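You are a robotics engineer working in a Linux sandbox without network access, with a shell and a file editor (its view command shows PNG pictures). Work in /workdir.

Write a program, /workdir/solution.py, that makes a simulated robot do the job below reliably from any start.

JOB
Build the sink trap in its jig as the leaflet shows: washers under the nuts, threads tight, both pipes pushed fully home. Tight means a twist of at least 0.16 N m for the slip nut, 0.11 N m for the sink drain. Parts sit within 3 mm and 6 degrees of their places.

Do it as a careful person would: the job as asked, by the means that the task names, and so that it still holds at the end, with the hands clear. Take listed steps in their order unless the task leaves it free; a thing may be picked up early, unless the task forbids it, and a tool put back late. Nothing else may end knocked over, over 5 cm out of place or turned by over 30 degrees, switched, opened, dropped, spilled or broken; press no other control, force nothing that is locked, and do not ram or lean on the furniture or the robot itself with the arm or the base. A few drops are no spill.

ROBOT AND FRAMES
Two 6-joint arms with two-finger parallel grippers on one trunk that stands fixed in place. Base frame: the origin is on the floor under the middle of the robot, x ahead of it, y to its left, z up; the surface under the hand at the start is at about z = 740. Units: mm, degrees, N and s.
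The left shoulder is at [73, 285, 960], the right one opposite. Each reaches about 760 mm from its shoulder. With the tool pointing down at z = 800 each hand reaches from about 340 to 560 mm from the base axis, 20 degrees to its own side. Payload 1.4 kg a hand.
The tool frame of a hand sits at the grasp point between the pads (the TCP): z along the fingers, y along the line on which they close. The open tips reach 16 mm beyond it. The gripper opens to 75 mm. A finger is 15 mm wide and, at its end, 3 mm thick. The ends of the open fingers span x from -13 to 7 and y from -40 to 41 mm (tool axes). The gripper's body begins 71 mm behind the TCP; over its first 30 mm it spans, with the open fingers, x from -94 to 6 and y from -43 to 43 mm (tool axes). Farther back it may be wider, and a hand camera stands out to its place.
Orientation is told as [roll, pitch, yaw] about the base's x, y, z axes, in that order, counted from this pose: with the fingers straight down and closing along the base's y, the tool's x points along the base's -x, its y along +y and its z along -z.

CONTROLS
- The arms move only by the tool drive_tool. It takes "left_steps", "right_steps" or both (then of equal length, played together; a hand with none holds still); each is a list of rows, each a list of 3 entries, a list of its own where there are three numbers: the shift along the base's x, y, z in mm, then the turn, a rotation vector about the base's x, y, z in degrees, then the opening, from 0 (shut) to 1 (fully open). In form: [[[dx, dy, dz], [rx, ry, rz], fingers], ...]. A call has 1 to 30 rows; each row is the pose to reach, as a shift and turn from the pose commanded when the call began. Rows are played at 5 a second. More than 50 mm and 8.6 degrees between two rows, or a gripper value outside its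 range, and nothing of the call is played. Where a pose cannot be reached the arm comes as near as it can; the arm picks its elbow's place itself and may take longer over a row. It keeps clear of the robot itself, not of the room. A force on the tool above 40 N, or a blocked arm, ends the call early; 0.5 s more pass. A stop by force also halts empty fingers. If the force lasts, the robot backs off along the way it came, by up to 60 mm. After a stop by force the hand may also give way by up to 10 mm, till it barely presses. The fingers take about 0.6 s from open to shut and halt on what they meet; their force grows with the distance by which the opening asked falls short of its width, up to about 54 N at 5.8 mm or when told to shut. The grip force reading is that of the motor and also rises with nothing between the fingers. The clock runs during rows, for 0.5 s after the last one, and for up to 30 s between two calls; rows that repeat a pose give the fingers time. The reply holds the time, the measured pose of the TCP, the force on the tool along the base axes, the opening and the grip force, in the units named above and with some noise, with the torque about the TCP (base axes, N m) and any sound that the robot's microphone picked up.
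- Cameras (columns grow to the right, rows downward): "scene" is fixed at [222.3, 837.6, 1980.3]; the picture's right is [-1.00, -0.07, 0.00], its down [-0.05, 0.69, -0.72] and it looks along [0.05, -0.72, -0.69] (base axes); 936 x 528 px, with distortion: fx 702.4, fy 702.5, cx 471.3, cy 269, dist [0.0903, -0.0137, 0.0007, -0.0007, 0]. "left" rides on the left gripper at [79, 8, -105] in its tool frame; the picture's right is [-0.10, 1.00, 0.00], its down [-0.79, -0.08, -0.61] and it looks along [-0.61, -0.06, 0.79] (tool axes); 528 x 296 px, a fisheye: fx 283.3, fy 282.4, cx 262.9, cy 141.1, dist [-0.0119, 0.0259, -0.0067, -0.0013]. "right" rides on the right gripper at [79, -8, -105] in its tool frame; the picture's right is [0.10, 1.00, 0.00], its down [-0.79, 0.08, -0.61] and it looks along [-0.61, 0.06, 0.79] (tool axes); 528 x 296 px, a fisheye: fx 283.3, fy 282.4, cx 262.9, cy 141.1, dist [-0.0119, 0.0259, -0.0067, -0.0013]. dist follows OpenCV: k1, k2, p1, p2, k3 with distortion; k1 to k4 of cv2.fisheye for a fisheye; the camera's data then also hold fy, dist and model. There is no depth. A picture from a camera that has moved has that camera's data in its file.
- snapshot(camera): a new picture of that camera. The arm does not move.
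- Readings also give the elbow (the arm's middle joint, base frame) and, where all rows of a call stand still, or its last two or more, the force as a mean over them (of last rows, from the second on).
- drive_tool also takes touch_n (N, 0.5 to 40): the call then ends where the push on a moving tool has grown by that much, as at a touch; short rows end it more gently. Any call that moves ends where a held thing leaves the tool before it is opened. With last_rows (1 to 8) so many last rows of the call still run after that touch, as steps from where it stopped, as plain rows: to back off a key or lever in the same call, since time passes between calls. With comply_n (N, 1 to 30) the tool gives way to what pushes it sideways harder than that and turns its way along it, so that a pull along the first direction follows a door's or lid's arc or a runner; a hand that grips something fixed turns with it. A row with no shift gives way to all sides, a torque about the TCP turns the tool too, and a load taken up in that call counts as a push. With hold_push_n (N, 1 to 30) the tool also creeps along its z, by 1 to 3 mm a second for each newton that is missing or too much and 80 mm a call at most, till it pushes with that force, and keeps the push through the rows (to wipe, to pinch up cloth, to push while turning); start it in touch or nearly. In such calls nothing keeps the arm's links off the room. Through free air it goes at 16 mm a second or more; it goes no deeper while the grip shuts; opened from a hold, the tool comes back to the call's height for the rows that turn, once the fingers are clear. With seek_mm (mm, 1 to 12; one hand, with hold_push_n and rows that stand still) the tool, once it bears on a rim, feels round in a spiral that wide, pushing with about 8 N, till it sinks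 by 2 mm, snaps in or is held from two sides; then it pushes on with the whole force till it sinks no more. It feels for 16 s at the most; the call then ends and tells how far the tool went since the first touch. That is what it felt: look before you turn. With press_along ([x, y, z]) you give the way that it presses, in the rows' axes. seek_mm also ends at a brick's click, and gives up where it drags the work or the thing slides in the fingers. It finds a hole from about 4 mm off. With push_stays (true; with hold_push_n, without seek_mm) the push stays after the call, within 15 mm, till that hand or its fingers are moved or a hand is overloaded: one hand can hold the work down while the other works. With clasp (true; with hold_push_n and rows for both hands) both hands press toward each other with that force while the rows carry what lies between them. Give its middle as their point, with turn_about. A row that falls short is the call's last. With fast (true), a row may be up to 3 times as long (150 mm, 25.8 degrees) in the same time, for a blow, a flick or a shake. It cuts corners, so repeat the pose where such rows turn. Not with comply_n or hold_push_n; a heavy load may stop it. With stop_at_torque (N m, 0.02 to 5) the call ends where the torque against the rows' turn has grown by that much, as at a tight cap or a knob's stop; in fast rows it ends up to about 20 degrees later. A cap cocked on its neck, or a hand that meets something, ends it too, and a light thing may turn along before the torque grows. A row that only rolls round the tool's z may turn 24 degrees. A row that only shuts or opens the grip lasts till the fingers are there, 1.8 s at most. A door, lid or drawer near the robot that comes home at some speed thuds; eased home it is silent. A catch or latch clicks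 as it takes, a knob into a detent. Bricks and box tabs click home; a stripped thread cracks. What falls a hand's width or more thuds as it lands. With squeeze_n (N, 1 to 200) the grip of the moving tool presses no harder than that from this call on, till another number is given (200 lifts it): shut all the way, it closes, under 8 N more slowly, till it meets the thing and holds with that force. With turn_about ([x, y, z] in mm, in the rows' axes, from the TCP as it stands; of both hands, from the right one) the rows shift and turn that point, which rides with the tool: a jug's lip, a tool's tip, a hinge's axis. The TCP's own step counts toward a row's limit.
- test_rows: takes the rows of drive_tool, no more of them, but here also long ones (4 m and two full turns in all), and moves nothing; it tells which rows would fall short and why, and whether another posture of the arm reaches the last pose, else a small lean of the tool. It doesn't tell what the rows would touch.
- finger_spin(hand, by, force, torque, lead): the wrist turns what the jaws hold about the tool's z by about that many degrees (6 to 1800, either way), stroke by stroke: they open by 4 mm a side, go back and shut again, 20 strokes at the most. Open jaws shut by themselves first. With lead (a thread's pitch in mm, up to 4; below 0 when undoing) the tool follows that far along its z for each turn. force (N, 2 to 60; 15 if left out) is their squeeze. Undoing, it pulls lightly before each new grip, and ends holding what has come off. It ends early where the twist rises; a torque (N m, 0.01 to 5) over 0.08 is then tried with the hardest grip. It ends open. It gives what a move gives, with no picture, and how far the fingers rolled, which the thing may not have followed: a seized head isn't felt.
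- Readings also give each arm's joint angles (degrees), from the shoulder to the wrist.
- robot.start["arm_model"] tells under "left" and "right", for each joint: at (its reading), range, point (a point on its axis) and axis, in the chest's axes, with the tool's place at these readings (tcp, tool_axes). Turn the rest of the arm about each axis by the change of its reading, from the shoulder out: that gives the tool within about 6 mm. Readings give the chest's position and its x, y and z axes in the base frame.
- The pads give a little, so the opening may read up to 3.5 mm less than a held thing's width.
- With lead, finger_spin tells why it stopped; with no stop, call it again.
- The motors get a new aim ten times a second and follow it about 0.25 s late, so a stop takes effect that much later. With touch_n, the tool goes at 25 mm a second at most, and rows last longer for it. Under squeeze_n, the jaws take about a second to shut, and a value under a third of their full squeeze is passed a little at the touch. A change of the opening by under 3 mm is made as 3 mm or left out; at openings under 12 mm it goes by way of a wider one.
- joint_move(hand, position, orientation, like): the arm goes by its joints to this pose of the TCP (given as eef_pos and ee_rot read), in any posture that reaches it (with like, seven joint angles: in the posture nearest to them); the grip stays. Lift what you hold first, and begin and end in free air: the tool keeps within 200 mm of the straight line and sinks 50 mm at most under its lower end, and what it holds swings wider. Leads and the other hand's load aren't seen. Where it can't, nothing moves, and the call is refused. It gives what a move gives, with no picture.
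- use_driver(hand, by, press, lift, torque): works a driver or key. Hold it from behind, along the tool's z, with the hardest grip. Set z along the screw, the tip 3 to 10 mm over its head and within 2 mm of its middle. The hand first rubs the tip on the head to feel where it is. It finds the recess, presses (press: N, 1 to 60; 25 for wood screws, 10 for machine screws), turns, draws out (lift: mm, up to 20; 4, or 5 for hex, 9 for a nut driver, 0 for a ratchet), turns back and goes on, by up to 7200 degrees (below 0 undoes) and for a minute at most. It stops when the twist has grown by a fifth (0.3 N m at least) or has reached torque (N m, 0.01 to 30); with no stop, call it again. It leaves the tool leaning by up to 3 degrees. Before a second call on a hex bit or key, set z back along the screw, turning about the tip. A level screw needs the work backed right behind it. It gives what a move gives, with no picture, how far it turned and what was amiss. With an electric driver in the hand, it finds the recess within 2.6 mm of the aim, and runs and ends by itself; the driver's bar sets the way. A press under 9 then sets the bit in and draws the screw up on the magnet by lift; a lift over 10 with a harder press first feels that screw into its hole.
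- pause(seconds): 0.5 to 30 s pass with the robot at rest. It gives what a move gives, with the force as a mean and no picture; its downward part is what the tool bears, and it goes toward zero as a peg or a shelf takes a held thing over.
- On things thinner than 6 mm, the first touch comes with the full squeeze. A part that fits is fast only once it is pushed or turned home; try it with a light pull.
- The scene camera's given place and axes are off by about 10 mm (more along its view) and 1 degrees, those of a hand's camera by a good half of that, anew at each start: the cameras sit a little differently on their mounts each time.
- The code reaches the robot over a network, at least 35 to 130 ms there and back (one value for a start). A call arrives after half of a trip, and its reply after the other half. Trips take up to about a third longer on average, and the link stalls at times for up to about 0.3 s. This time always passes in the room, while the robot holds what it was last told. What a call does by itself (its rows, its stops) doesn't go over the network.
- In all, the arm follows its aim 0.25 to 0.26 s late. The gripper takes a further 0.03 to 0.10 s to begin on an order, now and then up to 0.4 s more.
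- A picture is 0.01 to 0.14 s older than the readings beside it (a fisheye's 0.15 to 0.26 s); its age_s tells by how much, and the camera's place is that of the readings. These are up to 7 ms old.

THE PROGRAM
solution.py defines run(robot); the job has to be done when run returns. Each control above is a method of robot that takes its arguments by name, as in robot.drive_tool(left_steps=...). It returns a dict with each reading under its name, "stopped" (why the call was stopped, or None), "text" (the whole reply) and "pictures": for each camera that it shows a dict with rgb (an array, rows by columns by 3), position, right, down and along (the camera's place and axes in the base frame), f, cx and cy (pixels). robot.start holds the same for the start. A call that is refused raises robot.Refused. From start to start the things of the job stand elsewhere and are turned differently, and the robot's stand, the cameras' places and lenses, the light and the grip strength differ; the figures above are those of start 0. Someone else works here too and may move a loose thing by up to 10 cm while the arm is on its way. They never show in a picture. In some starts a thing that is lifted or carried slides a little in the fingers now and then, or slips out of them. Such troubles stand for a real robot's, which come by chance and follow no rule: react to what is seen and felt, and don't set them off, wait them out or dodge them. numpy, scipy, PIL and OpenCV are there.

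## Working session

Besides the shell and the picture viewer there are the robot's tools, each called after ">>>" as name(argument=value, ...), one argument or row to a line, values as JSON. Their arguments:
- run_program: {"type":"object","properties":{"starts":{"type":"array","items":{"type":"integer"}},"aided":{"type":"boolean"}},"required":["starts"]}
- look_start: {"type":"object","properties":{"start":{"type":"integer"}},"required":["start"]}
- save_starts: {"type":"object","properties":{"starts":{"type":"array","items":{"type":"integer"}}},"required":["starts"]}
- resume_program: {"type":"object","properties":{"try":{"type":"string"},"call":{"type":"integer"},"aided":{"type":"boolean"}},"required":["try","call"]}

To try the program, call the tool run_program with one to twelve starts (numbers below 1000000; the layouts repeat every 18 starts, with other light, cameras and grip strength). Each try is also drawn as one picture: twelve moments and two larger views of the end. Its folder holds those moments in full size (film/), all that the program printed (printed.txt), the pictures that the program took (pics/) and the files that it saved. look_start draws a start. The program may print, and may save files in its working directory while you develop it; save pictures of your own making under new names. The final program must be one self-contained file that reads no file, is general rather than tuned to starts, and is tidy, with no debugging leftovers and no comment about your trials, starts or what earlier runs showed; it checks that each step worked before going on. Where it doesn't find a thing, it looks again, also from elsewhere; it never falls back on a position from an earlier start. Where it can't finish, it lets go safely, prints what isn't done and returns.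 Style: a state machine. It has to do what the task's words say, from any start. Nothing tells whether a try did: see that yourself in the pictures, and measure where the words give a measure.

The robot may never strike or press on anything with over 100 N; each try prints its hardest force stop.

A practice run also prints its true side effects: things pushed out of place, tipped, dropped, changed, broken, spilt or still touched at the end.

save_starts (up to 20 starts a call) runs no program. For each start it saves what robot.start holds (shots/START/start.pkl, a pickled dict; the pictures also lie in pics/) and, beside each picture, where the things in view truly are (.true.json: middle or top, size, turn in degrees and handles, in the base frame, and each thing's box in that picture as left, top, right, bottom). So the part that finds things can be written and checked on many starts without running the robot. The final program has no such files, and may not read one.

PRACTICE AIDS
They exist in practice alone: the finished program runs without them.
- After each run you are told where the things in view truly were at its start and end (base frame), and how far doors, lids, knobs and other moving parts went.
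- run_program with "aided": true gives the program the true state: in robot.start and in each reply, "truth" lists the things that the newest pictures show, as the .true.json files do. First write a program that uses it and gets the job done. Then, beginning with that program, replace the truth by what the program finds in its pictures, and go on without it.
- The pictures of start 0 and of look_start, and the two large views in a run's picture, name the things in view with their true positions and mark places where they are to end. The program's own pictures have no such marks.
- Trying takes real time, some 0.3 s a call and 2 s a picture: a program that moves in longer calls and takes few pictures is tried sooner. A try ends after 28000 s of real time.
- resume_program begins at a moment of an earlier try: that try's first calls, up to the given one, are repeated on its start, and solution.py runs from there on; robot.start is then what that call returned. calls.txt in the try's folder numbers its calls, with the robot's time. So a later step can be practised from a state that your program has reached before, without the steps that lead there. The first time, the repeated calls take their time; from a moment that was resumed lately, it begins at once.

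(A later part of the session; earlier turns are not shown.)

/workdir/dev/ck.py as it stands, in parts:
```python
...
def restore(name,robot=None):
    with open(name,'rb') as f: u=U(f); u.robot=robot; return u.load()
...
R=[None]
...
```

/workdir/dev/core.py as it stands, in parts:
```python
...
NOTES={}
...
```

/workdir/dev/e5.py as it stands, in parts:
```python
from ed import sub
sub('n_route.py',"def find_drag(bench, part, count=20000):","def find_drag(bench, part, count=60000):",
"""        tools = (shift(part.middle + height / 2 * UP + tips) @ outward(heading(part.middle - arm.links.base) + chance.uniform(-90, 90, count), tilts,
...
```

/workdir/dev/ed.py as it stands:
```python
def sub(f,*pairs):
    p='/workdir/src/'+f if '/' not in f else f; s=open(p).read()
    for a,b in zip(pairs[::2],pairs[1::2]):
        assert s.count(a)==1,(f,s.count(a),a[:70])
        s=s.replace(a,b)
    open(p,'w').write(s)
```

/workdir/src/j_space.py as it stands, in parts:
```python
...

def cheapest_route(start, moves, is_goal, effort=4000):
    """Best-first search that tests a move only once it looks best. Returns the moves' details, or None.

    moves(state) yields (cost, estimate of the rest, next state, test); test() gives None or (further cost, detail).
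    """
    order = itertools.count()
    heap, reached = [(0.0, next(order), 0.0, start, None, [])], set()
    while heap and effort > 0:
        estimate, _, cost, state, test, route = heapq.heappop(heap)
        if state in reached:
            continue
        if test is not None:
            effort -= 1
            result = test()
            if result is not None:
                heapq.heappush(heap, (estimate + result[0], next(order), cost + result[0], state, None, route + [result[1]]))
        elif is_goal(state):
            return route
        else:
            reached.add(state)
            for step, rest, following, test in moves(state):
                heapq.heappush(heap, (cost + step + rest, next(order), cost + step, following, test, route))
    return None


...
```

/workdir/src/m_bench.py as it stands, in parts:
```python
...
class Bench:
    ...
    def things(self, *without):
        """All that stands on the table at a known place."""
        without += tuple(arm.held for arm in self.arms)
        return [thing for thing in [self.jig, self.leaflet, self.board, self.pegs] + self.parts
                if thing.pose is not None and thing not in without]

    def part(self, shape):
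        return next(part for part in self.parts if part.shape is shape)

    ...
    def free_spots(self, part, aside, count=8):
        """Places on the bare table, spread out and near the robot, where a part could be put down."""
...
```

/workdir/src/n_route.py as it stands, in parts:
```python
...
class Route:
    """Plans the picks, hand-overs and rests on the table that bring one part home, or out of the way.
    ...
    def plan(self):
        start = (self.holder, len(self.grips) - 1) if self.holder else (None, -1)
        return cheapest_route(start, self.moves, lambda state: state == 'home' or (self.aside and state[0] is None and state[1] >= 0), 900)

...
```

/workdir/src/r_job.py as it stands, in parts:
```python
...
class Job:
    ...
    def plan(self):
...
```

```bash
cd /workdir/dev; cat ck.py; cat > t3.py <<'E'
from ck import *
import collections
np.set_printoptions(suppress=True,precision=0,linewidth=200)
NOTES.clear()
job,st=restore('/workdir/runs/072_start125/ck_650_plan.pkl'); b=job.bench; part=job.part
print([(t.name,t.middle) for t in b.things(part)]); print(part.middle, b.free_spots(part,False))
for sl in Route.SLACKS:
    t=time.time(); R=Route(b,part,False,(),slack=sl)
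    cnt=collections.Counter()
    ot,op=R.test,R.test_pass
    def test(kind,arm,g,pose):
        r=ot(kind,arm,g,pose); cnt[kind,arm.name if hasattr(arm,'name') else arm.side,r is not None]+=1; return r
    def tp(giver,g,h):
        r=op(giver,g,h); cnt['pass',giver.side,r is not None]+=1; return r
    R.test,R.test_pass=test,tp
    r=R.plan(); print(sl,'%.1fs'%(time.time()-t),r and ' | '.join(map(desc,r)),dict(cnt), len(R.rests), {a.side:np.isfinite(c).sum() for a,c in R.homing.items()})
E
python t3.py
```

```text
from core import *
import io,sys,core,traceback
SH={k:v for k,v in globals().items() if isinstance(v,Shape)}
class P(pickle.Pickler):
    def persistent_id(s,o):
        if o is s.robot: return 'robot'
        if isinstance(o,Shape): return next((k for k,v in SH.items() if v is o),None)
class Gone: pass
class U(pickle.Unpickler):
    def find_class(s,m,n):
        try: return super().find_class(m,n)
        except AttributeError: return Gone
    def persistent_load(s,k): return s.robot if k=='robot' else SH[k]
def save(o,robot,name):
    with open(name,'wb') as f: p=P(f); p.robot=robot; p.dump(o)
def restore(name,robot=None):
    with open(name,'rb') as f: u=U(f); u.robot=robot; return u.load()
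class Proxy:
    def __init__(s,robot,n=0): s.r,s.n,s.start,s.Refused,s.last,s.truth=robot,n,robot.start,robot.Refused,robot.start,None
    def __getattr__(s,k):
        def f(**a):
            s.n+=1; r=getattr(s.r,k)(**a)
            if k!='snapshot': s.last=r
            if r.get('truth'): s.truth=r['truth']
            if r.get('stopped'): log('STOPPED',k,r['stopped'])
            for key in r:
                if 'out of reach' in key: log('REACH',key,r[key])
                if 'sound' in key.lower() or 'heard' in key.lower(): log('SOUND',key,r[key])
            return r
        return f
R=[None]
def log(*a):
    with open('log.txt','a') as f: print('%d'%(R[0].n if R[0] else 0),*[round(float(x),2) if isinstance(x,(float,np.floating)) else x for x in a],file=f)
def desc(m):
    if m.kind=='pass': return 'pass>%s z%d'%(m.arm.name[0],apply(m.grip,PAD)[2])
    return '%s %s z%d t%d j3=%d o%d'%(m.kind,m.arm.name[0],apply(m.grip,PAD)[2],angle_between(m.tool[:3,2],-UP),m.arm.links.joints(m.tool)[2],m.opening-m.width)+' above'*bool(m.from_above)
def n_gauge(g,pic,outs,poses,x):
    log('#gauge',g.arm.name[0],' '.join('%s %.2f/%d'%(t.name.split()[-1],s,o.count) for (t,s),o in zip(g.support.items(),outs)),'drift',x[:6].round(1),*[w for t,v in zip(g.doubts,x[6:].reshape(-1,6)) for w in (t.name.split()[-1],v.round(1))])
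    os.makedirs('g',exist_ok=True); c=copy.copy(pic); c.arm=None
    with open('g/%d.pkl'%(R[0].n if R[0] else 0),'wb') as f: pickle.dump((c,[(t.name,T) for t,T in zip(g.support,poses)]),f)
    cv2.imwrite('g/%d.jpg'%(R[0].n if R[0] else 0),draw(pic,list(zip(outs,poses)),3,box=((263,120),300,230))[...,::-1])
def n_spotted(p,s,T,pic):
    log('  spotted',p.name,s,difference(p.pose@shift(p.shape.middle),T@shift(p.shape.middle)).round(1))
    os.makedirs('g',exist_ok=True); c=copy.copy(pic); c.arm=None; U=inv(pic.pose)@T
    with open('g/%d.pkl'%R[0].n,'wb') as f: pickle.dump((c,[('before',inv(pic.pose)@p.pose),(p.name,U)]),f)
    cv2.imwrite('g/%d.jpg'%R[0].n,draw(pic,[(Outline(pic,p.shape,U),U)],3,box=((263,120),300,230))[...,::-1])
NOTES.update(gauge=n_gauge,reached=lambda a,left,d:log('  reached',left,d.round(1)),closed=lambda a,w:log('  closed',a.opening,w,R[0].last[a.name+'_grip_force']),
    spotted=n_spotted,plan=lambda p,ms:log('PLAN',p.name,' | '.join(map(desc,ms)) if ms else None),log=log)
def checkpoint(job,state):
    keep=job.bench.pictures; job.bench.pictures=keep if state=='take_stock' else []
    save((job,state),R[0],'ck_%d_%s.pkl'%(R[0].n,state)); job.bench.pictures=keep
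def begin(robot,ck=None):
    """ck: (try, call)"""
    if ck is None or 'time' not in robot.start or robot.start['time']==0:
        R[0]=Proxy(robot); job=Job(R[0]); return job,job.survey
    R[0]=Proxy(robot,ck[1]); f=sorted(glob.glob('/workdir/runs/%s*/ck_%d_*.pkl'%ck),key=os.path.getmtime)[-1 if len(ck)<3 else ck[2]]
    job,state=restore(f,R[0]); refresh(job,robot); return job,getattr(job,state,None)
def machine(job,state,until=lambda job,state:False):
    while state:
        checkpoint(job,state.__name__); log('STATE',state.__name__,job.part.name if job.part else '','t=%.0f cpu=%.0f'%(R[0].last.get('time',0),time.process_time()))
        if until(job,state.__name__): return state
        try: state=state()
        except Trouble as e: log('TROUBLE',e); return None
        except Exception: log('CRASH',traceback.format_exc(-3)); return None

def refresh(job,robot):
    """bring a checkpoint up to the present code"""
    b=job.bench; new=Job(Proxy(robot)); nb=new.bench
    for o,n in [(job,new),(b,nb)]+list(zip(b.arms,nb.arms)):
        for k,v in n.__dict__.items(): o.__dict__.setdefault(k,v)
    for o in b.parts:
        if 'pose' in o.__dict__: o.local=o.__dict__.pop('pose'); o.was=o.fitted; o.fitted=False
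    for o in b.parts:
        if o.__dict__.pop('was',False): o.mark(True,o.local)
    m=dict(zip([nb.jig]+nb.parts,[b.jig]+b.parts))
    for o,n in zip(b.parts,nb.parts):
        for k,v in n.__dict__.items():
            if k not in ('pose','local','fitted') and not (k in KEEP and k in o.__dict__): o.__dict__[k]=m.get(v,v) if isinstance(v,Thing) else v
KEEP=('base','done','fast','last_seen','play')
def n_lag(a,slid):
    with open('lag.txt','a') as f: print(a.side,a.held.weight if a.held else -1,*a.q.round(2),*(a.way*slid),*(a.command-a.q).round(2),file=f)
NOTES.update(lag=n_lag)
def n_mate(m,what):
    a=m.arm; log('  ',what,'depth %.1f side %.1f tilt %.1f'%m.offset(),'F',a.force.round(0),'roll %.1f'%m.bench.parts[0].deviation()[4])
NOTES.update(mate=n_mate,path=lambda a,p,room,slope:slope<.15 and log('  path',a.name,len(p),room,slope))
def fit_state(part):
    return as_nudge(inv(likeness(part,part.goal(),part.pose))@part.pose).round(1)

def wrench(a,point,way=0.):
    """force and torque that the tool exerts, from the leads"""
    J=a.links.jacobian(a.joints(),point); A=np.hstack([np.degrees(J[:3].T)/1000,J[3:].T])
    return np.linalg.solve(A,STIFFNESS*(a.command-a.q-a.balance(a.q)-way*a.band(a.q)))

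def tru(part):
    """true centre, yaw, tilt of the nearest thing of this name; and the believed one"""
    key=part.name.split()[-1]; c=[t for t in (R[0].truth or []) if t['name'].split()[-1]==key]
    if not c: return 'unseen'
    ref=apply(part.goal(),part.shape.middle) if isinstance(part,Part) else part.middle
    t=min(c,key=lambda t:norm(np.array(t['centre'])-ref)); return '%s %s y%d t%d'%(key,' '.join('%d'%x for x in t['centre']),t['yaw'],t['tilt'])
def lead_read(a):
    r=R[0].last; J=a.links.jacobian(a.q,a.links.tool(a.q)[:3,3])
    return -(np.degrees(np.array(r[a.name+'_contact_force'])@J[:3])/1000+np.array(r[a.name+'_torque'])@J[3:])/STIFFNESS

NOTES.update(released=lambda m,s:log('  released',s,fit_state(m.part),tru(m.part)))
def auto(robot,run):
    """the checkpoint of that run whose time is the robot's"""
    t=robot.start.get('time',0); best=None
    for d in glob.glob('/workdir/runs/%s*'%run):
        if not os.path.exists(d+'/calls.txt') or os.path.abspath(d)==os.getcwd(): continue
        for l in open(d+'/calls.txt'):
            w=l.split()
            if len(w)>2 and w[0].isdigit() and abs(float(w[1])-t)<.3 and glob.glob('%s/ck_%s_*'%(d,w[0])): best=(os.path.basename(d),int(w[0]))
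    return best

class Halt(BaseException): pass
UNTIL=[None]
def n_state(job,state):
    name=state.__name__; checkpoint(job,name)
    log('STATE',name,job.part.name if job.part else '','t=%.0f cpu=%.0f'%(R[0].last.get('time',0),time.process_time()))
    if UNTIL[0] and UNTIL[0](job,name): raise Halt
def n_stock(b):
    log('STOCK',' '.join('%s:%s'%(p.name.split()[-1][:5],'?' if p.pose is None else '%d,%d,%d/%d'%(*p.middle,angle_between(p.pose[:3,2],UP))) for p in [b.board]+b.parts if not getattr(p,'fitted',0)))
NOTES.update(state=n_state,stock=n_stock,watched=lambda p,n:log('#watched',n,fit_state(p)),
    examined=lambda p:log('EXAMINED',p.name,'%.1f %.1f %.1f'%p.misfit(),'bend',fit_state(p.base if 0 else next(q for q in [p,getattr(p,'base',0),getattr(p.base,'base',0),getattr(getattr(p.base,'base',0),'base',0)] if q.name=='trap bend')),tru(p)))
def drive(robot,ck=None,until=None,state=None,prepare=None):
    job,first=begin(robot,ck); UNTIL[0]=until
    if prepare: prepare(job)
    try: job.run(getattr(job,state) if state else first)
    except Halt: log('HALT')
    except Exception: log('CRASH',traceback.format_exc(-4))
    return job
Arm.force=property(lambda a:np.array(R[0].last[a.name+'_contact_force'],float))
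[('jig', array([ 365., -412.,  770.])), ('leaflet', array([ 542., -759.,  850.])), ('peg board', array([ 217., -621.,  747.])), ('pegs', array([ 217., -621.,  760.])), ('trap bend', array([ 365., -412.,  822.])), ('slip washer', array([ 395., -382.,  881.])), ('slip washer', array([ 339., -440.,  864.])), ('slip nut', array([ 396., -382.,  879.])), ('slip nut', array([ 339., -440.,  864.])), ('tailpiece', array([ 397., -382.,  894.])), ('wall flange', array([ 668., -132.,  748.])), ('gasket', array([ 146., -639.,  767.])), ('sink drain', array([460., -10., 760.])), ('strainer', array([  81., -529.,  757.]))]
[ 145. -846.  756.] [array([310., -81., 740.]), array([533., 142., 740.]), array([593.,  82., 740.]), array([-211., -599.,  740.]), array([-136., -584.,  740.]), array([-151., -659.,  740.]), array([ -77., -644.,  740.]), array([ -33., -718.,  740.])]
0.0 3.6s None {('pick', 'right', False): 605, ('pick', 'right', True): 84, ('put', 'right', False): 17, ('put', 'right', True): 51, ('pick', 'left', False): 110, ('pick', 'left', True): 20, ('place', 'right', False): 29, ('place', 'right', True): 104, ('put', 'left', True): 4, ('pass', -1, True): 1, ('pass', -1, False): 8} 129 {-1: np.int64(0), 1: np.int64(165)}
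2.5 5.7s None {('pick', 'right', False): 457, ('pick', 'right', True): 187, ('put', 'right', False): 37, ('put', 'right', True): 60, ('pick', 'left', False): 102, ('pick', 'left', True): 41, ('place', 'right', False): 17, ('place', 'right', True): 123, ('put', 'left', True): 5, ('pass', -1, True): 1, ('pass', -1, False): 10} 129 {-1: np.int64(0), 1: np.int64(179)}
4.4 8.8s None {('pick', 'right', False): 403, ('pick', 'right', True): 239, ('put', 'right', False): 40, ('put', 'right', True): 60, ('pick', 'left', False): 89, ('pick', 'left', True): 54, ('place', 'right', False): 19, ('place', 'right', True): 122, ('put', 'left', True): 4, ('pass', -1, True): 1, ('pass', -1, False): 10} 129 {-1: np.int64(0), 1: np.int64(186)}
4.5 7.5s None {('pick', 'right', False): 404, ('pick', 'right', True): 234, ('put', 'right', False): 41, ('put', 'right', True): 60, ('pick', 'left', False): 91, ('pick', 'left', True): 54, ('place', 'right', True): 125, ('place', 'right', False): 20, ('put', 'left', True): 5, ('pass', -1, True): 1, ('pass', -1, False): 10} 129 {-1: np.int64(0), 1: np.int64(187)}
```

```bash
cd /workdir/src; cat m_bench.py
```

```text
# ---------------------------------------------------------------- the bench: what stands where, and getting about

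BALL_POINTS = np.vstack([np.eye(3), -np.eye(3)])
PARKED = HOME + [-30.0, 0, 0, 0, 0, 0]
CLUTTER = Thing('whatever may lie on the table', Shape([Box((-2000, -2000, -700), (2000, 2000, 65))], (0, 0, 0), 3000),
                pose=shift(0, 0, TABLE_Z))


class Bench:
    def __init__(self, robot):
        self.arms = []
        self.arms += [Arm(robot, 'left', self.arms), Arm(robot, 'right', self.arms)]
        self.chance = np.random.default_rng(0)
        self.jig = Thing('jig', JIG, BROWN, is_round=False)
        self.leaflet = Thing('leaflet', LEAFLET)
        self.board = Thing('peg board', BOARD, WOOD, is_round=False)
        self.pegs = Thing('pegs', PEGS)
        self.parts = make_parts(self.jig)
        self.bare_spots = np.zeros((0, 3))
        self.sightings, self.pictures, self.shunned = [], [], []

    def things(self, *without):
        """All that stands on the table at a known place."""
        without += tuple(arm.held for arm in self.arms)
        return [thing for thing in [self.jig, self.leaflet, self.board, self.pegs] + self.parts
                if thing.pose is not None and thing not in without]

    def part(self, shape):
        return next(part for part in self.parts if part.shape is shape)

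    def holder(self, part):
        return next((arm for arm in self.arms if arm.held is part), None)

    def loose_parts(self):
        return [part for part in self.parts if part in self.things() and not part.fitted]

    def due(self):
        """The first part of the leaflet that is not done."""
        return next((part for part in self.parts if not part.done), None)

    def is_on_site(self, part):
        """Whether a loose part lies where the trap is to stand, or right beside that."""
        site = apply(self.jig.pose, plane_grid(np.arange(-78, 79, 6.0), np.arange(-32, 53, 6.0), 25).reshape(-1, 3))
        return part.distance(site).min() < 30

    def neighbours(self, part):
        """The other loose parts near a part or near the jig, the nearest first."""
        apart = {other: min(norm(other.middle - part.middle) - part.shape.radius, norm(other.middle - self.jig.middle) - 80)
                 for other in self.loose_parts() if other is not part}
        return sorted((other for other in apart if apart[other] < other.shape.radius + 70), key=apart.get)

    def obstacles(self, arm, *without, as_parked=False):
        """What an arm has to keep clear of; as_parked takes the other arm to be out of the way if its hand is empty."""
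        other = arm.other
        if as_parked and other.held is None:
            return self.things(*without) + [TRUNK] + self.parked_arm(other)
        return self.things(*without) + [TRUNK] + ball_things(arm_balls(other, other.joints(), tool_balls(other)))

    @functools.lru_cache(maxsize=None)
    def parked_arm(self, arm):
        return ball_things(arm_balls(arm, PARKED, hand_balls(arm.side, FULL_OPENING)))

    @functools.lru_cache(maxsize=None)
    def meeting_places(self, arm, count=30000):
        """Poses of the tool, between the two arms, in which it could hold out a part, with their costs."""
        tools = shift(self.chance.uniform([280, -200, 860], [540, 200, 1100], (count, 3)))
        tools[:, :3, :3] = Rotation.from_quat(self.chance.normal(size=(count, 4))).as_matrix()
        costs = posture_cost(arm.links.joints(tools), 10)
        usable = np.flatnonzero(costs < 28)[:2500]
        return tools[usable], costs[usable] + 10 * (self.peril(tools[usable, :3, 3]) - 1)

    def free_spots(self, part, aside, count=8):
        """Places on the bare table, spread out and near the robot, where a part could be put down."""
        spots, others = self.bare_spots, self.things(part)
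        room = np.min([other.distance(spots + 8 * UP) - (70 if other is self.jig else 35) for other in others + [TRUNK]], 0)
        ranges = np.array([np.linalg.norm((spots - arm.links.base)[:, :2], axis=1) for arm in self.arms])
        costs = np.where(room > part.shape.radius, np.abs(ranges - 420).min(0) + (0.2 if aside else 1) * ranges.max(0), np.inf)
        chosen = []
        while len(chosen) < count and np.isfinite(costs).any():
            chosen.append(spots[np.argmin(costs)])
            costs[np.linalg.norm(spots - chosen[-1], axis=1) < 75] = np.inf
        return chosen

    def peril(self, points):
        """How bad it would be to drop something at these points: the higher, and the nearer the table's edge, the worse."""
        x, y, height = np.moveaxis(apply(inv(self.jig.pose), points), -1, 0)
        return np.abs(height) / 150 * (1 + np.maximum(220 - np.minimum(TABLE_END - np.abs(x), TABLE_FRONT + y), 0) / 60)

    def righting(self):
        """By how many degrees the trap has to be tipped, along and across the jig, to stand upright.

        The wall arm is then a trifle high, since the flange hangs low on it.
        """
        bend = self.parts[0]
        return np.degrees((bend.goal() @ rot_y(-0.25) - bend.pose)[:3, 2] @ self.jig.pose[:3, :2])

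    def room(self, arm, q, as_parked=False):
        return gaps(arm_balls(arm, q, tool_balls(arm)), self.obstacles(arm, as_parked=as_parked) + [CLUTTER])

    def distaste(self, arm, Q):
        """A cost for postures like those in which this arm has just had trouble."""
        return sum(50 * np.exp(-np.linalg.norm(Q - q, axis=-1) / 20) for hand, q in self.shunned if hand is arm)

    # -- moving

    def go(self, arm, q):
        """Take an arm through free air to true joint angles."""
        def peril(Q):
            return self.peril(apply(arm.links.tool(Q) @ arm.hold, [arm.held.shape.middle])[..., 0, :])

        arm.drift = np.zeros(6)
        for clutter, room, slope in (([CLUTTER], 30, 0.2), ([CLUTTER], ROOMY, 0.12), ([], ROOMY, 0.1), ([], 18, 0.04), ([], 15, 0.0)):
            path = find_path(arm, arm.joints(), q, tool_balls(arm), self.obstacles(arm) + clutter, room, slope, self.chance,
                             arm.held and peril)
            if path is not None:
                break
        else:
            raise Trouble('there is no free way for the %s arm' % arm.name)
        note('path', arm, path, room, slope)
        for via in path:
            self.get_in_step(arm)
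            before = arm.q
            if arm.follow(arm.eased(arm.q, arm.readings_for(via)), rest=int(via is path[-1])):
                raise Trouble('the %s arm was stopped on its way' % arm.name)
        arm.learn_lag(np.abs(arm.q - before) > 3)
        self.get_in_step(arm)

    def get_in_step(self, arm):
        if not arm.in_step and gaps(arm_balls(arm, arm.joints(), tool_balls(arm)), self.obstacles(arm)) > 12:
            arm.jump(arm.q)

    def park(self, arm):
        if arm.held is None and travel(arm.joints(), PARKED) > 60:
            self.go(arm, PARKED)

    # -- looking

    def look(self, arm):
        picture = arm.look()
        self.label(picture)
        return picture

    def screens(self, arm, *without):
        """What may hide things from an arm's camera."""
        other, camera = arm.other, (arm.tool() @ arm.seat)[:3, 3]
        hand = moved_balls(other.tool(), hand_balls(other.side, other.opening)) + [0, 0, 0, 3.0]
        things = self.things(self.leaflet, self.pegs, *without) + [ball_thing(hand)]
        return [thing for thing in things if norm(thing.middle - camera) < thing.shape.radius + 260]

    def label(self, picture):
        """Class a picture's pixels by colour, leaving out the white of the leaflet, the jig's labels and the robot."""
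        picture.hues = colours(picture)
        picture.kind = picture.hues.copy()
        into, other = inv(picture.pose), picture.arm.other
        for thing, faces in ((self.jig, JIG_LABELS), (self.leaflet, [LEAFLET_FACE])):
            for face in faces if thing.pose is not None else ():
                picture.paint(picture.kind, apply(into @ thing.pose, face), UNKNOWN)
        balls = moved_balls(into, arm_balls(other, other.true_joints(picture.other_q), hand_balls(other.side, FULL_OPENING)))
        for ball in balls[balls[:, 2] > 2 * balls[:, 3]]:
            radius = 1.15 * picture.focal[0] * ball[3] / norm(ball[:3])
            cv2.circle(picture.kind, np.round(picture.project(ball[:3])).astype(int), int(radius) + 2, UNKNOWN, -1)

    def recalibrate(self):
        self.jig.pose = calibrate(self.arms, self.sightings, self.jig.pose)
        for picture in self.pictures:
            picture.place()

    def best_view(self, arm, Q, costs, target):
        """The cheapest of the viewpoints that has room and a free line of sight, with its cost."""
        for batch in np.array_split(np.argsort(costs), len(costs) // 40 + 1):
            for i in batch[self.room(arm, Q[batch], True) > ROOMY + 8] if len(batch) else ():
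                eye = (arm.links.tool(Q[i]) @ arm.seat)[:3, 3]
                sight = np.linspace(target + 35 * unit(eye - target), eye, 40)
                if all(thing.distance(sight).min() > 9 for thing in self.things() if norm(thing.middle - target) > 30):
                    return costs[i], arm, Q[i]
        return np.inf, arm, None

    def aim_at(self, target, seen=(), near=170.0, square_to=(0, 0, 0)):
        """Bring a camera close to a point, away from the camera places `seen`. Returns its arm, or None."""
        options = []
        for arm in self.arms:
            Q, ranges = viewpoints(arm, target, near, near + 280, 8, self.chance)
            sides = unit((arm.links.tool(Q) @ arm.seat)[:, :3, 3] - target)
            costs = ranges + 0.1 * travel(arm.q, Q) + 150 * np.maximum(0.6 - sides[:, 2], 0) + 300 * np.abs(sides @ square_to)
            for eye in seen:
                costs += 500 * np.maximum(0.55 - np.linalg.norm(sides - unit(eye - target), axis=1), 0)
            options.append(self.best_view(arm, Q, costs, target) if arm.held is None else (np.inf, arm, None))
        _, arm, q = min(options, key=lambda option: option[0])
        if q is None:
            return None
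        self.park(arm.other)
        self.go(arm, q)
        return arm

    def look_at(self, target, times, known=(), near=170.0):
        """Take close pictures of a point, from other sides than the known ones, till there are so many."""
        taken = []
        for _ in range(times - len(known)):
            arm = self.aim_at(target, [picture.pose[:3, 3] for picture in [*known, *taken]], near)
            if arm:
                taken.append(self.look(arm))
        return taken

    def sweep(self, look, offset=0.0):
        """Swing each arm over the table, high up. Returns the pictures taken on the way."""
        pictures = []
        for arm in self.arms:
            self.park(arm.other)
            for k, azimuth in enumerate(np.arange(-40 if arm.side < 0 else -100, 61, 20) + offset):
                q = np.array([azimuth, -16, 112, 62, 90, 0.0] if k % 2 else [azimuth, 0, 103, 84, 90, 0.0])
                if self.room(arm, q) > ROOMY + 5:
                    self.go(arm, q)
                    pictures.append(look(arm))
        return pictures

    # -- the jig and the arms' calibration

    def find_jig(self):
        for arm in self.arms:
            if seat_camera(arm, [p for p in self.pictures if p.arm is arm]) < 0.7:
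                raise Trouble('the %s camera does not show its own fingers' % arm.name)
        for picture in self.pictures:
            picture.place()
        found = [(*search_jig(picture), picture) for picture in self.pictures]
        support, sighting, picture = max(found, key=lambda one: one[0])
        if support < 0.62:
            raise Trouble('the jig was not found')
        self.jig.pose = picture.pose @ sighting.T
        self.sightings = [sighting for support, sighting, picture in found
                          if support > 0.62 and norm((picture.pose @ sighting.T - self.jig.pose)[:3, 3]) < 90]
        self.recalibrate()
        for picture in self.pictures:
            self.label(picture)
        self.leaflet.pose = find_leaflet(self.calibrated_pictures(), self.jig.pose)

    def calibrated_pictures(self):
        return [p for p in self.pictures if any(sighting.arm is p.arm for sighting in self.sightings)]

    def study_jig(self, arm, count=7):
        """Look at the jig in postures that differ as much as they can, to learn how the arm stands."""
        self.park(arm.other)
        target = self.jig.middle
        Q, ranges = viewpoints(arm, target, 230, 640, 14, self.chance, 8000)
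        for _ in range(count if len(Q) else 0):
            used = [sighting.q for sighting in self.sightings if sighting.arm is arm] + [arm.q]
            novelty = cdist(Q, used, 'euclidean', w=np.repeat([2.25, 1.0], 3)).min(1)
            q = self.best_view(arm, Q, 0.25 * ranges - novelty, target)[2]
            if q is None:
                break
            self.go(arm, q)
            picture = self.look(arm)
            self.pictures.append(picture)
            T = inv(picture.pose) @ self.jig.pose
            outline = Outline(picture, JIG, T, spacing=5)
            guesses = [(U, ((8, 6, 4), (3, 2))) for U in slid(outline, T, 40 if len(used) < 4 else 15, 2)] if outline.count > 30 else []
            support, sighting = sight_jig(picture, guesses)
            if support < 0.62:
                support, sighting = search_jig(picture)
            if support > 0.62:
                self.sightings.append(sighting)
                self.jig.pose = calibrate(self.arms, self.sightings, self.jig.pose)

    # -- the parts

    def find_board(self, pictures):
        """Find the peg board, whose pegs face the same way as the jig's labels."""
        self.identify([self.board], pictures)
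        if self.board.pose is not None:
            self.pegs.pose = self.board.pose @ rot_z(0 if self.board.pose[:3, 0] @ self.jig.pose[:3, 0] > 0 else 180)

    def note_bare_table(self, pictures):
        view = TopView(pictures, TABLE, self.jig.pose, 0, 150)
        bare = cv2.erode((view.map > 0).astype(np.uint8), np.ones((31, 31), np.uint8), borderValue=0) > 0
        self.bare_spots = view.points[::7, ::7][bare[::7, ::7]]

    def level_for(self, thing, point):
        """The height over the table at which a thing would rest at this point: on a peg, the board or the jig's plate."""
        bases = [(self.pegs, 22.0)] * thing.is_soft + [(self.board, 14.0), (self.jig, 10.1)]
        for base, height in bases:
            if base in self.things(thing) and base.distance(np.array([[point[0], point[1], TABLE_Z + height - 3]]))[0] < 0:
                return height
        return 0.0

    def top_view(self, pictures, colour):
        view = TopView(pictures, colour, self.jig.pose, 20 if colour in (BLUE, RED) else 15, 330)
        for thing in self.things(self.jig, self.board, self.pegs):
            view.erase(thing, 8)
        return view

    def judge(self, thing, guess, pictures, reach=20.0, least=0.25, thorough=True):
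        """Fit a loose thing from a guess. Its score suffers if it would hover, or sink into something."""
        others = self.things(self.leaflet, thing)
        score, pose = locate(thing, guess, pictures, [other for other in others if other is not self.pegs], reach, least,
                             self.chance if thorough else None)
        skin = apply(pose, thing.shape.surface(3.0))
        gap = gaps(np.hstack([skin, 0 * skin[:, :1]]), others)
        return score - 0.015 * max(abs(gap) - 5, 0), pose

    def grounded(self, thing, pose):
        """A fitted pose set right in tilt and height, as far as the thing evidently lies flat on something."""
        middle, up = apply(pose, thing.shape.middle), pose[2, :3]
        for peg in apply(self.pegs.pose, PEG_TOPS) if thing.is_soft and self.pegs.pose is not None else ():
            if norm((peg - middle)[:2]) < 16:
                return shift(peg)
        for tilt in thing.tilts:
            normal = rot_x(tilt)[2, :3]
            if thing.is_round:
                normal = apply(rot_z(heading(up) - heading(normal)), normal)
            if angle_between(up, normal) < 6:
                pose = about(middle, swing(pose[:3, :3] @ normal, UP)) @ pose
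                break
        skin = apply(pose, thing.shape.surface(1.5))
        lowest = skin[skin[:, 2] < skin[:, 2].min() + 0.7].mean(0)
        drop = skin[:, 2].min() - TABLE_Z - self.level_for(thing, lowest)
        return shift(0, 0, -drop * (abs(drop) < 10)) @ pose

    def polish(self, thing, score, pose, pictures):
        """Try to better a weak fit by starting again from poses near it."""
        for k in range(30):
            if score > 0.75:
                break
            jolt = nudge(self.chance.normal(size=6) * [4, 4, 3, 12, 12, 15] * self.chance.uniform(0.3, 1.3) * (k > 0))
            guess = about(apply(pose, thing.shape.middle), jolt) @ pose
            score, pose = max((score, pose), self.judge(thing, guess, pictures, 12.0, thorough=k % 8 == 0), key=lambda fitted: fitted[0])
        return score, pose

    def identify(self, wanted, pictures, least=0.45):
        """Set the poses of those wanted things that the pictures show; large ones have to score `least`."""
        views, found = {colour: self.top_view(pictures, colour) for colour in {thing.colour for thing in wanted}}, []
        for kind in {thing.shape: thing for thing in wanted}.values():
            for tilt in kind.tilts:
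                for guess in views[kind.colour].places_for(kind, tilt, 2 if kind.shape.radius > 60 else 3 + len(wanted)):
                    guess = shift(0, 0, self.level_for(kind, apply(guess, kind.shape.middle))) @ guess
                    score, pose = self.judge(kind, guess, pictures, thorough=False)
                    found.append((score - 0.04 * (tilt != kind.tilts[0]), pose, kind.shape))

        def is_vacant(pose, shape):
            return all(np.mean(part.distance(apply(pose, shape.surface(8.0))) < 6) < 0.25 for part in self.parts if part in self.things())

        tried = []
        for score, pose, shape in sorted(found, key=lambda one: -one[0]):
            thing = next((thing for thing in wanted if thing.shape is shape and thing.pose is None), None)
            if thing and score > 0.25 and tried.count(shape) < 4 and is_vacant(pose, shape):
                tried.append(shape)
                if shape.radius < 60:
                    score, pose = self.polish(thing, score, pose, pictures)
                if score > (0.52 if shape.radius < 60 else least):
                    thing.pose = self.grounded(thing, pose)

    def look_closer(self, pictures, times):
        """Take close pictures of whatever the pictures show that is not accounted for. Returns them."""
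        view, taken = self.top_view(pictures, NEUTRAL), []
        disc = stencil(plane_grid(*[np.arange(-17, 18)] * 2, 0).reshape(-1, 3)[:, :2] * 0.9, view.CELL, 12)
        spots = [T[:3, 3] + 18 * UP for score, T in view.best_places(lambda yaw: disc, [0], 12, 42) if score > 0.22]
        for spot in sorted(spots, key=lambda spot: -spot[1]):
            near = [p for p in taken if norm(p.pose[:3, 3] - spot) < 260 and p.shows(p.pixels(spot + 25 * BALL_POINTS)).all()]
            taken += self.look_at(spot, times, near)
        return self.without_trap(taken)

    def without_trap(self, pictures):
        """Blank out the white and chrome of what has been built so far."""
        skins = [apply(part.pose, part.shape.surface(8.0)) for part in self.parts if part.fitted]
        for picture in pictures if skins else ():
            covered, points = np.zeros_like(picture.kind), apply(inv(picture.pose), np.vstack(skins))
            for point in points[points[:, 2] > 30]:
                cv2.circle(covered, np.round(picture.project(point)).astype(int), int(9 * picture.focal[0] / norm(point)) + 2, 1, -1)
            picture.kind[(covered > 0) & (picture.kind == NEUTRAL)] = UNKNOWN
        return pictures

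    def forget_moved(self, pictures):
        """Forget the places of loose things that the pictures show to have gone."""
        for thing in self.things(self.jig, self.leaflet, self.pegs, *[part for part in self.parts if part.fitted]):
            view = TopView(pictures, thing.colour, self.jig.pose, thing.middle[2] - TABLE_Z, 330)
            near = np.linalg.norm(view.points - thing.middle, axis=-1) < thing.shape.radius
            under = view.map[near][thing.distance(view.points[near]) < (0 if thing is self.board else 4)]
            note('log', 'still there', thing.name, np.mean(under > -0.3))
            if thing is self.board and np.mean(under > -0.3) < 0.7:
                self.board.pose = self.pegs.pose = None
            elif thing is not self.board and np.mean(under > -0.3) < 0.15:
                thing.lose(thing.middle)

    def take_stock(self, pictures):
        """Find all the things whose places are not known, beginning with these pictures."""
        self.forget_moved(self.without_trap(pictures))
        if self.board.pose is None:
            self.find_board(pictures)
        self.identify([part for part in self.missing() if part.shape.radius > 60 or part.is_soft], pictures, 0.62)
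        pictures = pictures + self.look_closer(pictures, 2)
        self.identify(self.missing(), pictures)
        self.note_bare_table(pictures)

    def missing(self):
        return [part for part in self.parts if part.pose is None]
```

```bash
cd /workdir/dev; cat core.py | head -20; python - <<'E'
from ed import sub
sub('n_route.py',"""        return cheapest_route(start, self.moves, lambda state: state == 'home' or (self.aside and state[0] is None and state[1] >= 0), 900)""",
"""        return cheapest_route(start, self.moves, lambda state: state == 'home' or (self.aside and state[0] is None and state[1] >= 0))""")
E
python t3.py 2>&1 | tail -4
```

```text
import glob,os,pickle,json,time
for _f in sorted(glob.glob('/workdir/src/*.py')): exec(compile(open(_f).read(),_f,'exec'))
from lib import grid,show,zoom
np.set_printoptions(precision=2,suppress=True,linewidth=200)
def draw(pic,items,k=2,gain=1.,box=None,flip=True):
    """items: (outline, T) or (uv array, colour)"""
    im=cv2.resize(pic.rgb,None,fx=k,fy=k,interpolation=cv2.INTER_CUBIC)
    im=(255*np.clip(im/255.*gain,0,1)**.75).astype(np.uint8)
    for it in items:
        if isinstance(it[0],Outline):
            o,T=it
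            if o.count<8: continue
            o.seek(T,2); e,w=o.errors(T,1.5); pts=zip(o.uv,[(0,255,0) if g else (255,0,0) for g in (abs(e)<1.2)&(w>.1)])
        else: pts=[(u,it[1]) for u in it[0]]
        for u,c in pts: cv2.circle(im,tuple(int(round(((a+.5)*k-.5)*16)) for a in u),14 if k>2 else 10,c,-1,cv2.LINE_AA,4)
    if box is not None:
        (cx,cy),w,h=box; x0=int(np.clip(cx-w/2,0,pic.width-w)); y0=int(np.clip(cy-h/2,0,pic.height-h)); im=im[y0*k:(y0+h)*k,x0*k:(x0+w)*k]
    return np.ascontiguousarray(im[::-1,::-1]) if flip and pic.fisheye else im
from scipy.spatial import cKDTree
def refine_dims(make,D,views,free,its=4,prior=(20,20,20,5,5,5),reach=2.5,sd=2.,others=None,spacing=2.):
0.0 5.1s pick r z75 t29 j3=76 o22 | put r z75 t30 j3=146 o22 | pick l z75 t0 j3=68 o22 | pass>r z51 | place r z51 t2 j3=105 o22 {('pick', 'right', False): 678, ('pick', 'right', True): 88, ('put', 'right', False): 17, ('put', 'right', True): 51, ('pick', 'left', False): 124, ('pick', 'left', True): 21, ('place', 'right', False): 29, ('place', 'right', True): 105, ('put', 'left', True): 5, ('pass', -1, True): 1, ('pass', -1, False): 10} 129 {-1: np.int64(0), 1: np.int64(165)}
2.5 7.4s pick r z75 t29 j3=76 o22 | put r z75 t30 j3=146 o22 | pick l z75 t0 j3=68 o22 | pass>r z51 | place r z51 t2 j3=105 o22 {('pick', 'right', False): 483, ('pick', 'right', True): 191, ('put', 'right', False): 37, ('put', 'right', True): 60, ('pick', 'left', False): 105, ('pick', 'left', True): 41, ('place', 'right', False): 17, ('place', 'right', True): 124, ('put', 'left', True): 5, ('pass', -1, True): 1, ('pass', -1, False): 10} 129 {-1: np.int64(0), 1: np.int64(179)}
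4.4 9.9s pick r z75 t29 j3=76 o22 | put r z75 t30 j3=146 o22 | pick l z75 t0 j3=68 o22 | pass>r z51 | place r z51 t2 j3=105 o22 {('pick', 'right', False): 424, ('pick', 'right', True): 248, ('put', 'right', False): 40, ('put', 'right', True): 60, ('pick', 'left', False): 92, ('pick', 'left', True): 54, ('place', 'right', False): 19, ('place', 'right', True): 123, ('put', 'left', True): 5, ('pass', -1, True): 1, ('pass', -1, False): 10} 129 {-1: np.int64(0), 1: np.int64(186)}
4.5 8.1s pick r z75 t29 j3=76 o22 | put r z75 t30 j3=146 o22 | pick l z75 t0 j3=68 o22 | pass>r z51 | place r z51 t2 j3=105 o22 {('pick', 'right', False): 417, ('pick', 'right', True): 242, ('put', 'right', False): 41, ('put', 'right', True): 60, ('pick', 'left', False): 92, ('pick', 'left', True): 54, ('place', 'right', True): 126, ('place', 'right', False): 20, ('put', 'left', True): 5, ('pass', -1, True): 1, ('pass', -1, False): 10} 129 {-1: np.int64(0), 1: np.int64(187)}
```

```bash
cd /workdir/dev; sed -i 's/is_goal, effort=4000/is_goal, effort=2500/' ../src/j_space.py; grep -h "STOPPED" ../runs/072_*/log.txt | sed 's/^[0-9]* //' | cut -c1-140 | sed 's/[0-9.-]\+/N/g' | sort | uniq -c | sort -rn | head; for s in 135 153 118 117 125; do echo == $s; grep "STOPPED\|REACH" ../runs/072_start$s/log.txt | cut -c1-260; done
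```

```text
      5 STOPPED drive_tool stopped in row N (right hand): the arm was blocked (hand on something outside); the commanded pose is now the measured on
      4 STOPPED drive_tool stopped in row N (right hand): the held thing left the tool; the commanded pose is now the measured one
      1 STOPPED drive_tool stopped in row N (right hand): the arm was blocked; the commanded pose is now the measured one
      1 STOPPED drive_tool stopped in row N (left hand): the held thing left the tool; the commanded pose is now the measured one
== 135
174 STOPPED drive_tool stopped in row 15 (right hand): the held thing left the tool; the commanded pose is now the measured one
303 STOPPED drive_tool stopped in row 7 (left hand): the held thing left the tool; the commanded pose is now the measured one
== 153
1047 REACH left hand out of reach, approached as far as the arm can row 19 (row 19: the arm would meet the robot's body; short by 6.0 mm and 8.0 degrees)
== 118
839 REACH left hand out of reach, approached as far as the arm can row 1 (row 1: the arm would meet the robot's body; short by 5.0 mm and 1.0 degrees)
== 117
1409 STOPPED drive_tool stopped in row 11 (right hand): the held thing left the tool; the commanded pose is now the measured one
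1410 STOPPED drive_tool stopped in row 1 (right hand): the held thing left the tool; the commanded pose is now the measured one
== 125
1459 STOPPED drive_tool stopped in row 4 (right hand): the held thing left the tool; the commanded pose is now the measured one
```

```bash
cd /workdir/src; cat f_arm.py
```

```text
# ---------------------------------------------------------------- moving an arm

HOME = np.array([0.0, -12.0, 97.0, 70.0, 90.0, 0.0])
JOINT_SETS = np.array([[(k >> j) & 1 for j in range(6)] for k in range(64)], float)


class Trouble(Exception):
    """A step did not work out; the message says how."""


class Arm:
    """One arm. Its joints stick within a dead band round their command, so it is commanded joint by joint."""
    JERK = np.array([0.12, 0.18, 0.28, 0.18, 0.1, 0.1])
    PULL = np.array([0.35, 0.4, 0.3, 0.3, 0.28, 0.32])
    SHAKE = np.array([[0, 1, -1, 0, 1, 0], [1, 0, 0, 1, 0, 1], [0, -1, 1, 0, -1, 0], [-1, 0, 0, -1, 0, -1]])

    def __init__(self, robot, name, arms):
        self.robot, self.name, self.arms = robot, name, arms
        self.side = 1 if name == 'right' else -1
        self.links = Kinematics(self.side)
        self.errors, self.drift = np.zeros(len(ARM_ERROR_SPREAD)), np.zeros(6)
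        self.seat = nominal_seat(self.side)
        self.fingers, self.squeeze = 1.0, 200.0
        self.held, self.hold, self.width = None, IDENTITY, 0.0
        self.bias, self.more_band, self.more_tap = np.array([0, 0.07, -0.2, 0, 0, 0]), np.zeros(6), np.zeros((2, 6))
        self.heard = ''
        self.read(robot.start)
        self.lose_step()

    @property
    def other(self):
        return next(arm for arm in self.arms if arm is not self)

    def read(self, reply):
        told = shift(reply[self.name + '_eef_pos'])
        told[:3, :3] = Rotation.from_euler('xyz', reply[self.name + '_ee_rot'], degrees=True).as_matrix()
        q, noise = np.delete(np.array(reply[self.name + '_joint angles'], float), 2), np.repeat([0.05, 0.03], 3)
        miss, J = difference(self.links.tool(q), told @ TOOL_DOWN) / noise, self.links.jacobian(q, told[:3, 3]) / noise[:, None]
        self.q = q + np.linalg.solve(J.T @ J + np.eye(6) / 0.03 ** 2, J.T @ miss)
        self.opening = float(reply[self.name + '_gripper_width'])
        self.torque = np.array(reply[self.name + '_torque'], float)

    def call(self, control, **arguments):
        try:
            reply = getattr(self.robot, control)(**arguments)
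        except self.robot.Refused as refusal:
            raise Trouble('the robot refused a move (%s)' % refusal)
        for arm in self.arms:
            arm.read(reply)
            if reply['stopped']:
                arm.lose_step()
        self.heard += str(reply.get('heard') or '')
        return reply

    def lose_step(self):
        """After a stop the robot takes the measured pose for the command, which is then known only roughly."""
        self.command, self.in_step, self.way = self.q, False, np.zeros(6)

    # -- where the hand is

    def true_joints(self, q, lead=0.0):
        return q + self.drift + arm_bends(self.errors, self.links.gravity(q), lead)

    def joints(self):
        """How the joints truly stand now."""
        return self.true_joints(self.q, self.command - self.q)

    def tool(self):
        return self.links.tool(self.joints())

    def readings_for(self, q):
        """The readings at which the joints truly stand at q."""
        return 2 * q - self.true_joints(q, self.balance(q))

    def look(self):
        picture = HandPicture(self.robot.snapshot(camera=self.name)['pictures'][self.name], self)
        picture.place()
        return picture

    # -- commands

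    def band(self, q):
        """How far the command runs ahead of joints that move."""
        return np.array([0.18, 0.13 * max(self.links.gravity(q)[1], 4.0), 0.9, 0.72, 0.68, 0.55]) + self.more_band

    def balance(self, q):
        """The lead of the command that just bears the arm and what it holds."""
        if self.held is None:
            return self.bias
        return self.bias + self.load_for(apply(self.links.tool(q) @ self.hold, self.held.shape.middle), self.held.weight * UP, q=q)

    def load_for(self, point, force, torque=(0, 0, 0), q=None):
        """The further lead with which the tool exerts a force (N) at a point, and a torque (N m)."""
        J = self.links.jacobian(self.q if q is None else q, point)
        return (np.degrees(np.asarray(force) @ J[:3]) / 1000 + np.asarray(torque) @ J[3:]) / STIFFNESS

    def learn_lag(self, slid):
        """Learn from joints that have just slid through free air."""
        surprise = slid * (self.command - self.q - self.balance(self.q) - self.way * self.band(self.q))
        note('lag', self, slid)
        if self.in_step:
            self.bias = self.bias + 0.15 * np.clip(surprise, -0.8, 0.8)
            self.more_band = np.clip(self.more_band + 0.1 * self.way * np.clip(surprise, -0.8, 0.8), -0.4, 0.8)
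        self.in_step &= norm(surprise) < 2.2

    def row_count(self, a, b):
        """How many rows it takes at least to go from one set of joint angles to another."""
        probe = self.links.tool(np.linspace(a, b, 9))
        steps = as_nudge(inv(probe[:-1]) @ probe[1:])
        return 8 * max(np.linalg.norm(steps[:, :3], axis=1).max() / 42, np.linalg.norm(steps[:, 3:], axis=1).max() / 7.8,
                       np.abs(b - a).max() / 80)

    def rows_to(self, commands):
        rows = [self.command]
        for command in np.clip(commands, JOINT_LOW, JOINT_HIGH):
            rows += list(np.linspace(rows[-1], command, int(self.row_count(rows[-1], command)) + 2)[1:])
        return rows[1:]

    def eased(self, a, b):
        """The way from a to b, begun and ended gently, so that the arm does not swing."""
        count = self.row_count(a, b)
        speeds = np.sin(np.linspace(0, np.pi, int(1.15 * count + 2.2 * np.sqrt(count)) + 4)[1:-1]) ** 1.5
        speeds = np.minimum(speeds, 0.8 if count > 8 else 1.0)
        return list(a + np.outer(np.cumsum(speeds) / speeds.sum(), b - a))

    def play(self, commands, rest=1, **options):
        """Run through joint commands. Returns why the robot stopped early, or None."""
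        rows = self.rows_to(list(commands) + [commands[-1]] * rest)
        while rows:
            batch, rows = rows[:30], rows[30:]
            origin = self.links.tool(self.command)
            steps = [difference(origin, T) for T in self.links.tool(np.array(batch))]
            steps = [[step[:3].tolist(), step[3:].tolist(), self.fingers] for step in steps]
            reply = self.call('drive_tool', squeeze_n=self.squeeze, **{self.name + '_steps': steps}, **options)
            self.command = batch[-1]
            stopped = reply['stopped'] or next((key for key in reply if 'out of reach' in key), None)
            if stopped:
                self.lose_step()
                return stopped
        return None

    def jump(self, q):
        """Go by the robot's own joint move, after which the command is known exactly."""
        T = self.links.tool(q)
        angles = Rotation.from_matrix((T @ TOOL_DOWN)[:3, :3]).as_euler('xyz', degrees=True)
        reply = self.call('joint_move', hand=self.name, position=T[:3, 3].tolist(), orientation=angles.tolist(),
                          like=np.insert(q, 2, 0.0).tolist())
        if not reply['stopped']:
            self.command, self.in_step, self.way = np.array(q, float), True, np.zeros(6)

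    def follow(self, path, rest=1, load=None, **options):
        """Take the joints along a path, leading each one by its lag, and by load(q) if that is given."""
        commands, here, command, way = [], self.q, self.command, self.way
        for q in path:
            moving = np.abs(q - here) > 0.15
            way, here = np.where(moving, np.sign(q - here), way), np.where(moving, q, here)
            lead = self.balance(q) + way * self.band(q)
            command = np.where(moving, q + lead, command) if load is None else here + lead + load(q)
            commands.append(command)
        self.way = way
        return self.play(commands, rest, **options)

    def joints_for(self, poses, point):
        """True joint angles for poses of the tool that are near the present one."""
        offset = self.joints() - self.readings_for(self.joints())
        path = [self.links.nearest(T, point, JOINT_LOW + offset + 0.5, JOINT_HIGH + offset - 0.5) for T in poses]
        if any(q is None for q in path):
            raise Trouble('the %s arm cannot reach that far' % self.name)

    def glide(self, goal, pace=10.0, point=(0, 0, 0), force=None, **options):
        """Take a point of the tool in a straight line to where it is at the pose `goal`, by `pace` mm a row at most."""
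        def load(q):
            return self.load_for(apply(self.links.tool(q), point), force, q=q)

        start, goal = self.tool() @ shift(point), goal @ shift(point)
        way = difference(start, goal)
        count = int(1.5 * max(norm(way[:3]), 2 * norm(way[3:])) / pace) + 2
        poses = np.array([displaced(start, way * share) for share in (1 - np.cos(np.linspace(0, np.pi, count + 1)[1:])) / 2])
        path = self.joints_for(poses @ inv(shift(point)), point) - self.joints() + self.readings_for(self.joints())
        return self.follow(path, load=None if force is None else load, **options)

    def least_pull(self, way):
        """The short pull, in these directions, that only just stirs the joints."""
        return way * (1.4 * self.band(self.q) + self.PULL + self.more_tap[(way > 0).astype(int), range(6)])

    def shake(self, goals, point, forces):
        """Draw the tool toward poses while tapping all joints to and fro, so that none sticks and the hand yields like a spring.

        There is one round of taps for each pose, with a force that the tool is to exert at a point.
        """
        path = self.joints_for(goals, apply(inv(self.tool()), point))
        path += np.linspace(self.joints() - path[0], 0, len(path) + 1)[1:]
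        levels = [self.readings_for(q) + self.balance(q) + self.load_for(point, force) for q, force in zip(path, forces)]
        self.way = np.zeros(6)
        return self.play([level + self.least_pull(way) for level in levels for way in self.SHAKE] + levels[-1:], rest=0)

    def tap(self, change, load=0.0, free=True):
        """Move joints a little by a short pull, after which none is left on the verge of slipping."""
        before, way, size = self.joints(), np.sign(change), np.abs(change)
        side, level = (way > 0).astype(int), self.readings_for(before) + self.balance(self.q) + load
        stopped = self.play([level + self.least_pull(way) + change + 0.4 * way * (1 - np.exp(-size / 0.7)), level + change], rest=0)
        moved = way * (self.joints() - before)
        lesson = np.where(moved < 0.06, 0.1 + 0.4 * np.minimum(size, 0.6), 0.35 * np.clip(size - moved, -0.8, 0.5))
        self.more_tap[side, range(6)] = np.clip(self.more_tap[side, range(6)] + free * np.abs(way) * lesson, -1.2, 1.5)
        self.way = np.zeros(6)
        note('tap', self, change, self.joints() - before)
        return stopped

    def best_change(self, miss, point, weights):
        """The joint changes expected to leave the least weighted miss, given that a joint that moves also jerks."""
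        A, b = weights @ self.links.jacobian(self.joints(), point), weights @ miss
        B, noise = A * JOINT_SETS[:, None], np.sum(A * A, 0)
        changes = np.linalg.solve(B.swapaxes(1, 2) @ B + np.diag(0.02 + 0.02 * noise), (b @ B)[..., None])[..., 0] * JOINT_SETS
        left = np.sum((changes @ A.T - b) ** 2, 1) + (0.6 * self.JERK ** 2 * JOINT_SETS + 0.05 * changes ** 2) @ noise
        return changes[np.argmin(left)]

    def settle(self, goal, aim, tries=8):
        """Bring the tool to a pose as closely as the aim asks. Returns the weighted miss that is left."""
        for attempt in range(tries + 1):
            miss, point = aim.miss(self.tool(), goal)
            left = norm(aim.weights @ miss)
            if left < 1.0 or attempt == tries:
                break
            change = self.best_change(miss, point, aim.weights)
            if not change.any():
                break
            far = attempt < 3 and left > 3 and np.abs(self.links.joints(goal) - self.joints()).max() > 4.5
            if self.glide(goal, pace=4, point=aim.point) if far else self.tap(change):
                raise Trouble('the %s hand ran into something' % self.name)
        return left

    def pressing(self, point, force, torque=(0, 0, 0)):
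        """The command with which the tool, where it stands, exerts a force at a point, and a torque."""
        load = self.load_for(point, force, torque)
        return self.q + self.balance(self.q) + load + 0.7 * np.clip(load / 0.5, -1, 1) * self.band(self.q)

    def can_keep(self, command):
        """Whether the robot lets the arm stay this far behind its command."""
        lead = difference(self.links.tool(self.q), self.links.tool(command))
        return norm(lead[:3]) < 135 and norm(lead[3:]) < 27

    def relax(self, rows=2):
        """Stop pressing."""
        self.way = np.zeros(6)
        return self.play(np.linspace(self.command, self.readings_for(self.joints()) + self.balance(self.q), rows + 1)[1:], rest=0)

    def grip(self, opening=0.0, squeeze=200.0):
        self.fingers, self.squeeze = float(np.clip(opening / FULL_OPENING, 0, 1)), squeeze
        return self.play([self.command], rest=2)


class Aim:
    """How exactly a point of the tool is to be placed: across and along an axis, in tilt and in spin about the axis."""

    def __init__(self, point=(0, 0, 0), axis=UP, across=1.0, along=1.0, tilt=1.5, spin=3.0):
        self.point = np.array(point, float)
        on = np.outer(unit(axis), unit(axis))
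        self.weights = np.zeros((6, 6))
        self.weights[:3, :3] = on / along + (np.eye(3) - on) / across
        self.weights[3:, 3:] = on / spin + (np.eye(3) - on) / tilt

    def miss(self, tool, goal):
        here = tool @ shift(self.point)
        return difference(here, goal @ shift(self.point)), here[:3, 3]


class HandPicture(Picture):
    """A hand camera's picture, with the state of the arm that took it."""

    def __init__(self, data, arm):
        super().__init__(data)
        self.arm, self.q, self.lead, self.opening = arm, arm.q, arm.command - arm.q, arm.opening
        self.whole, self.hues, self.kind, self.other_q = self.free, None, None, arm.other.q

    def place(self):
        """Work out the camera's pose, and which pixels the gripper covers, from the present calibration."""
        self.tool = self.arm.links.tool(self.arm.true_joints(self.q, self.lead))
        self.pose = self.tool @ self.arm.seat
        covered = np.zeros(self.whole.shape, np.uint8)
        for block in hand_blocks(self.arm.side, self.opening):
            for corners in block[ConvexHull(block, qhull_options='QJ').simplices]:
                self.paint(covered, apply(inv(self.arm.seat), corners), 1)
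        self.free = self.whole & (cv2.dilate(covered, np.ones((5, 5), np.uint8)) == 0)
```

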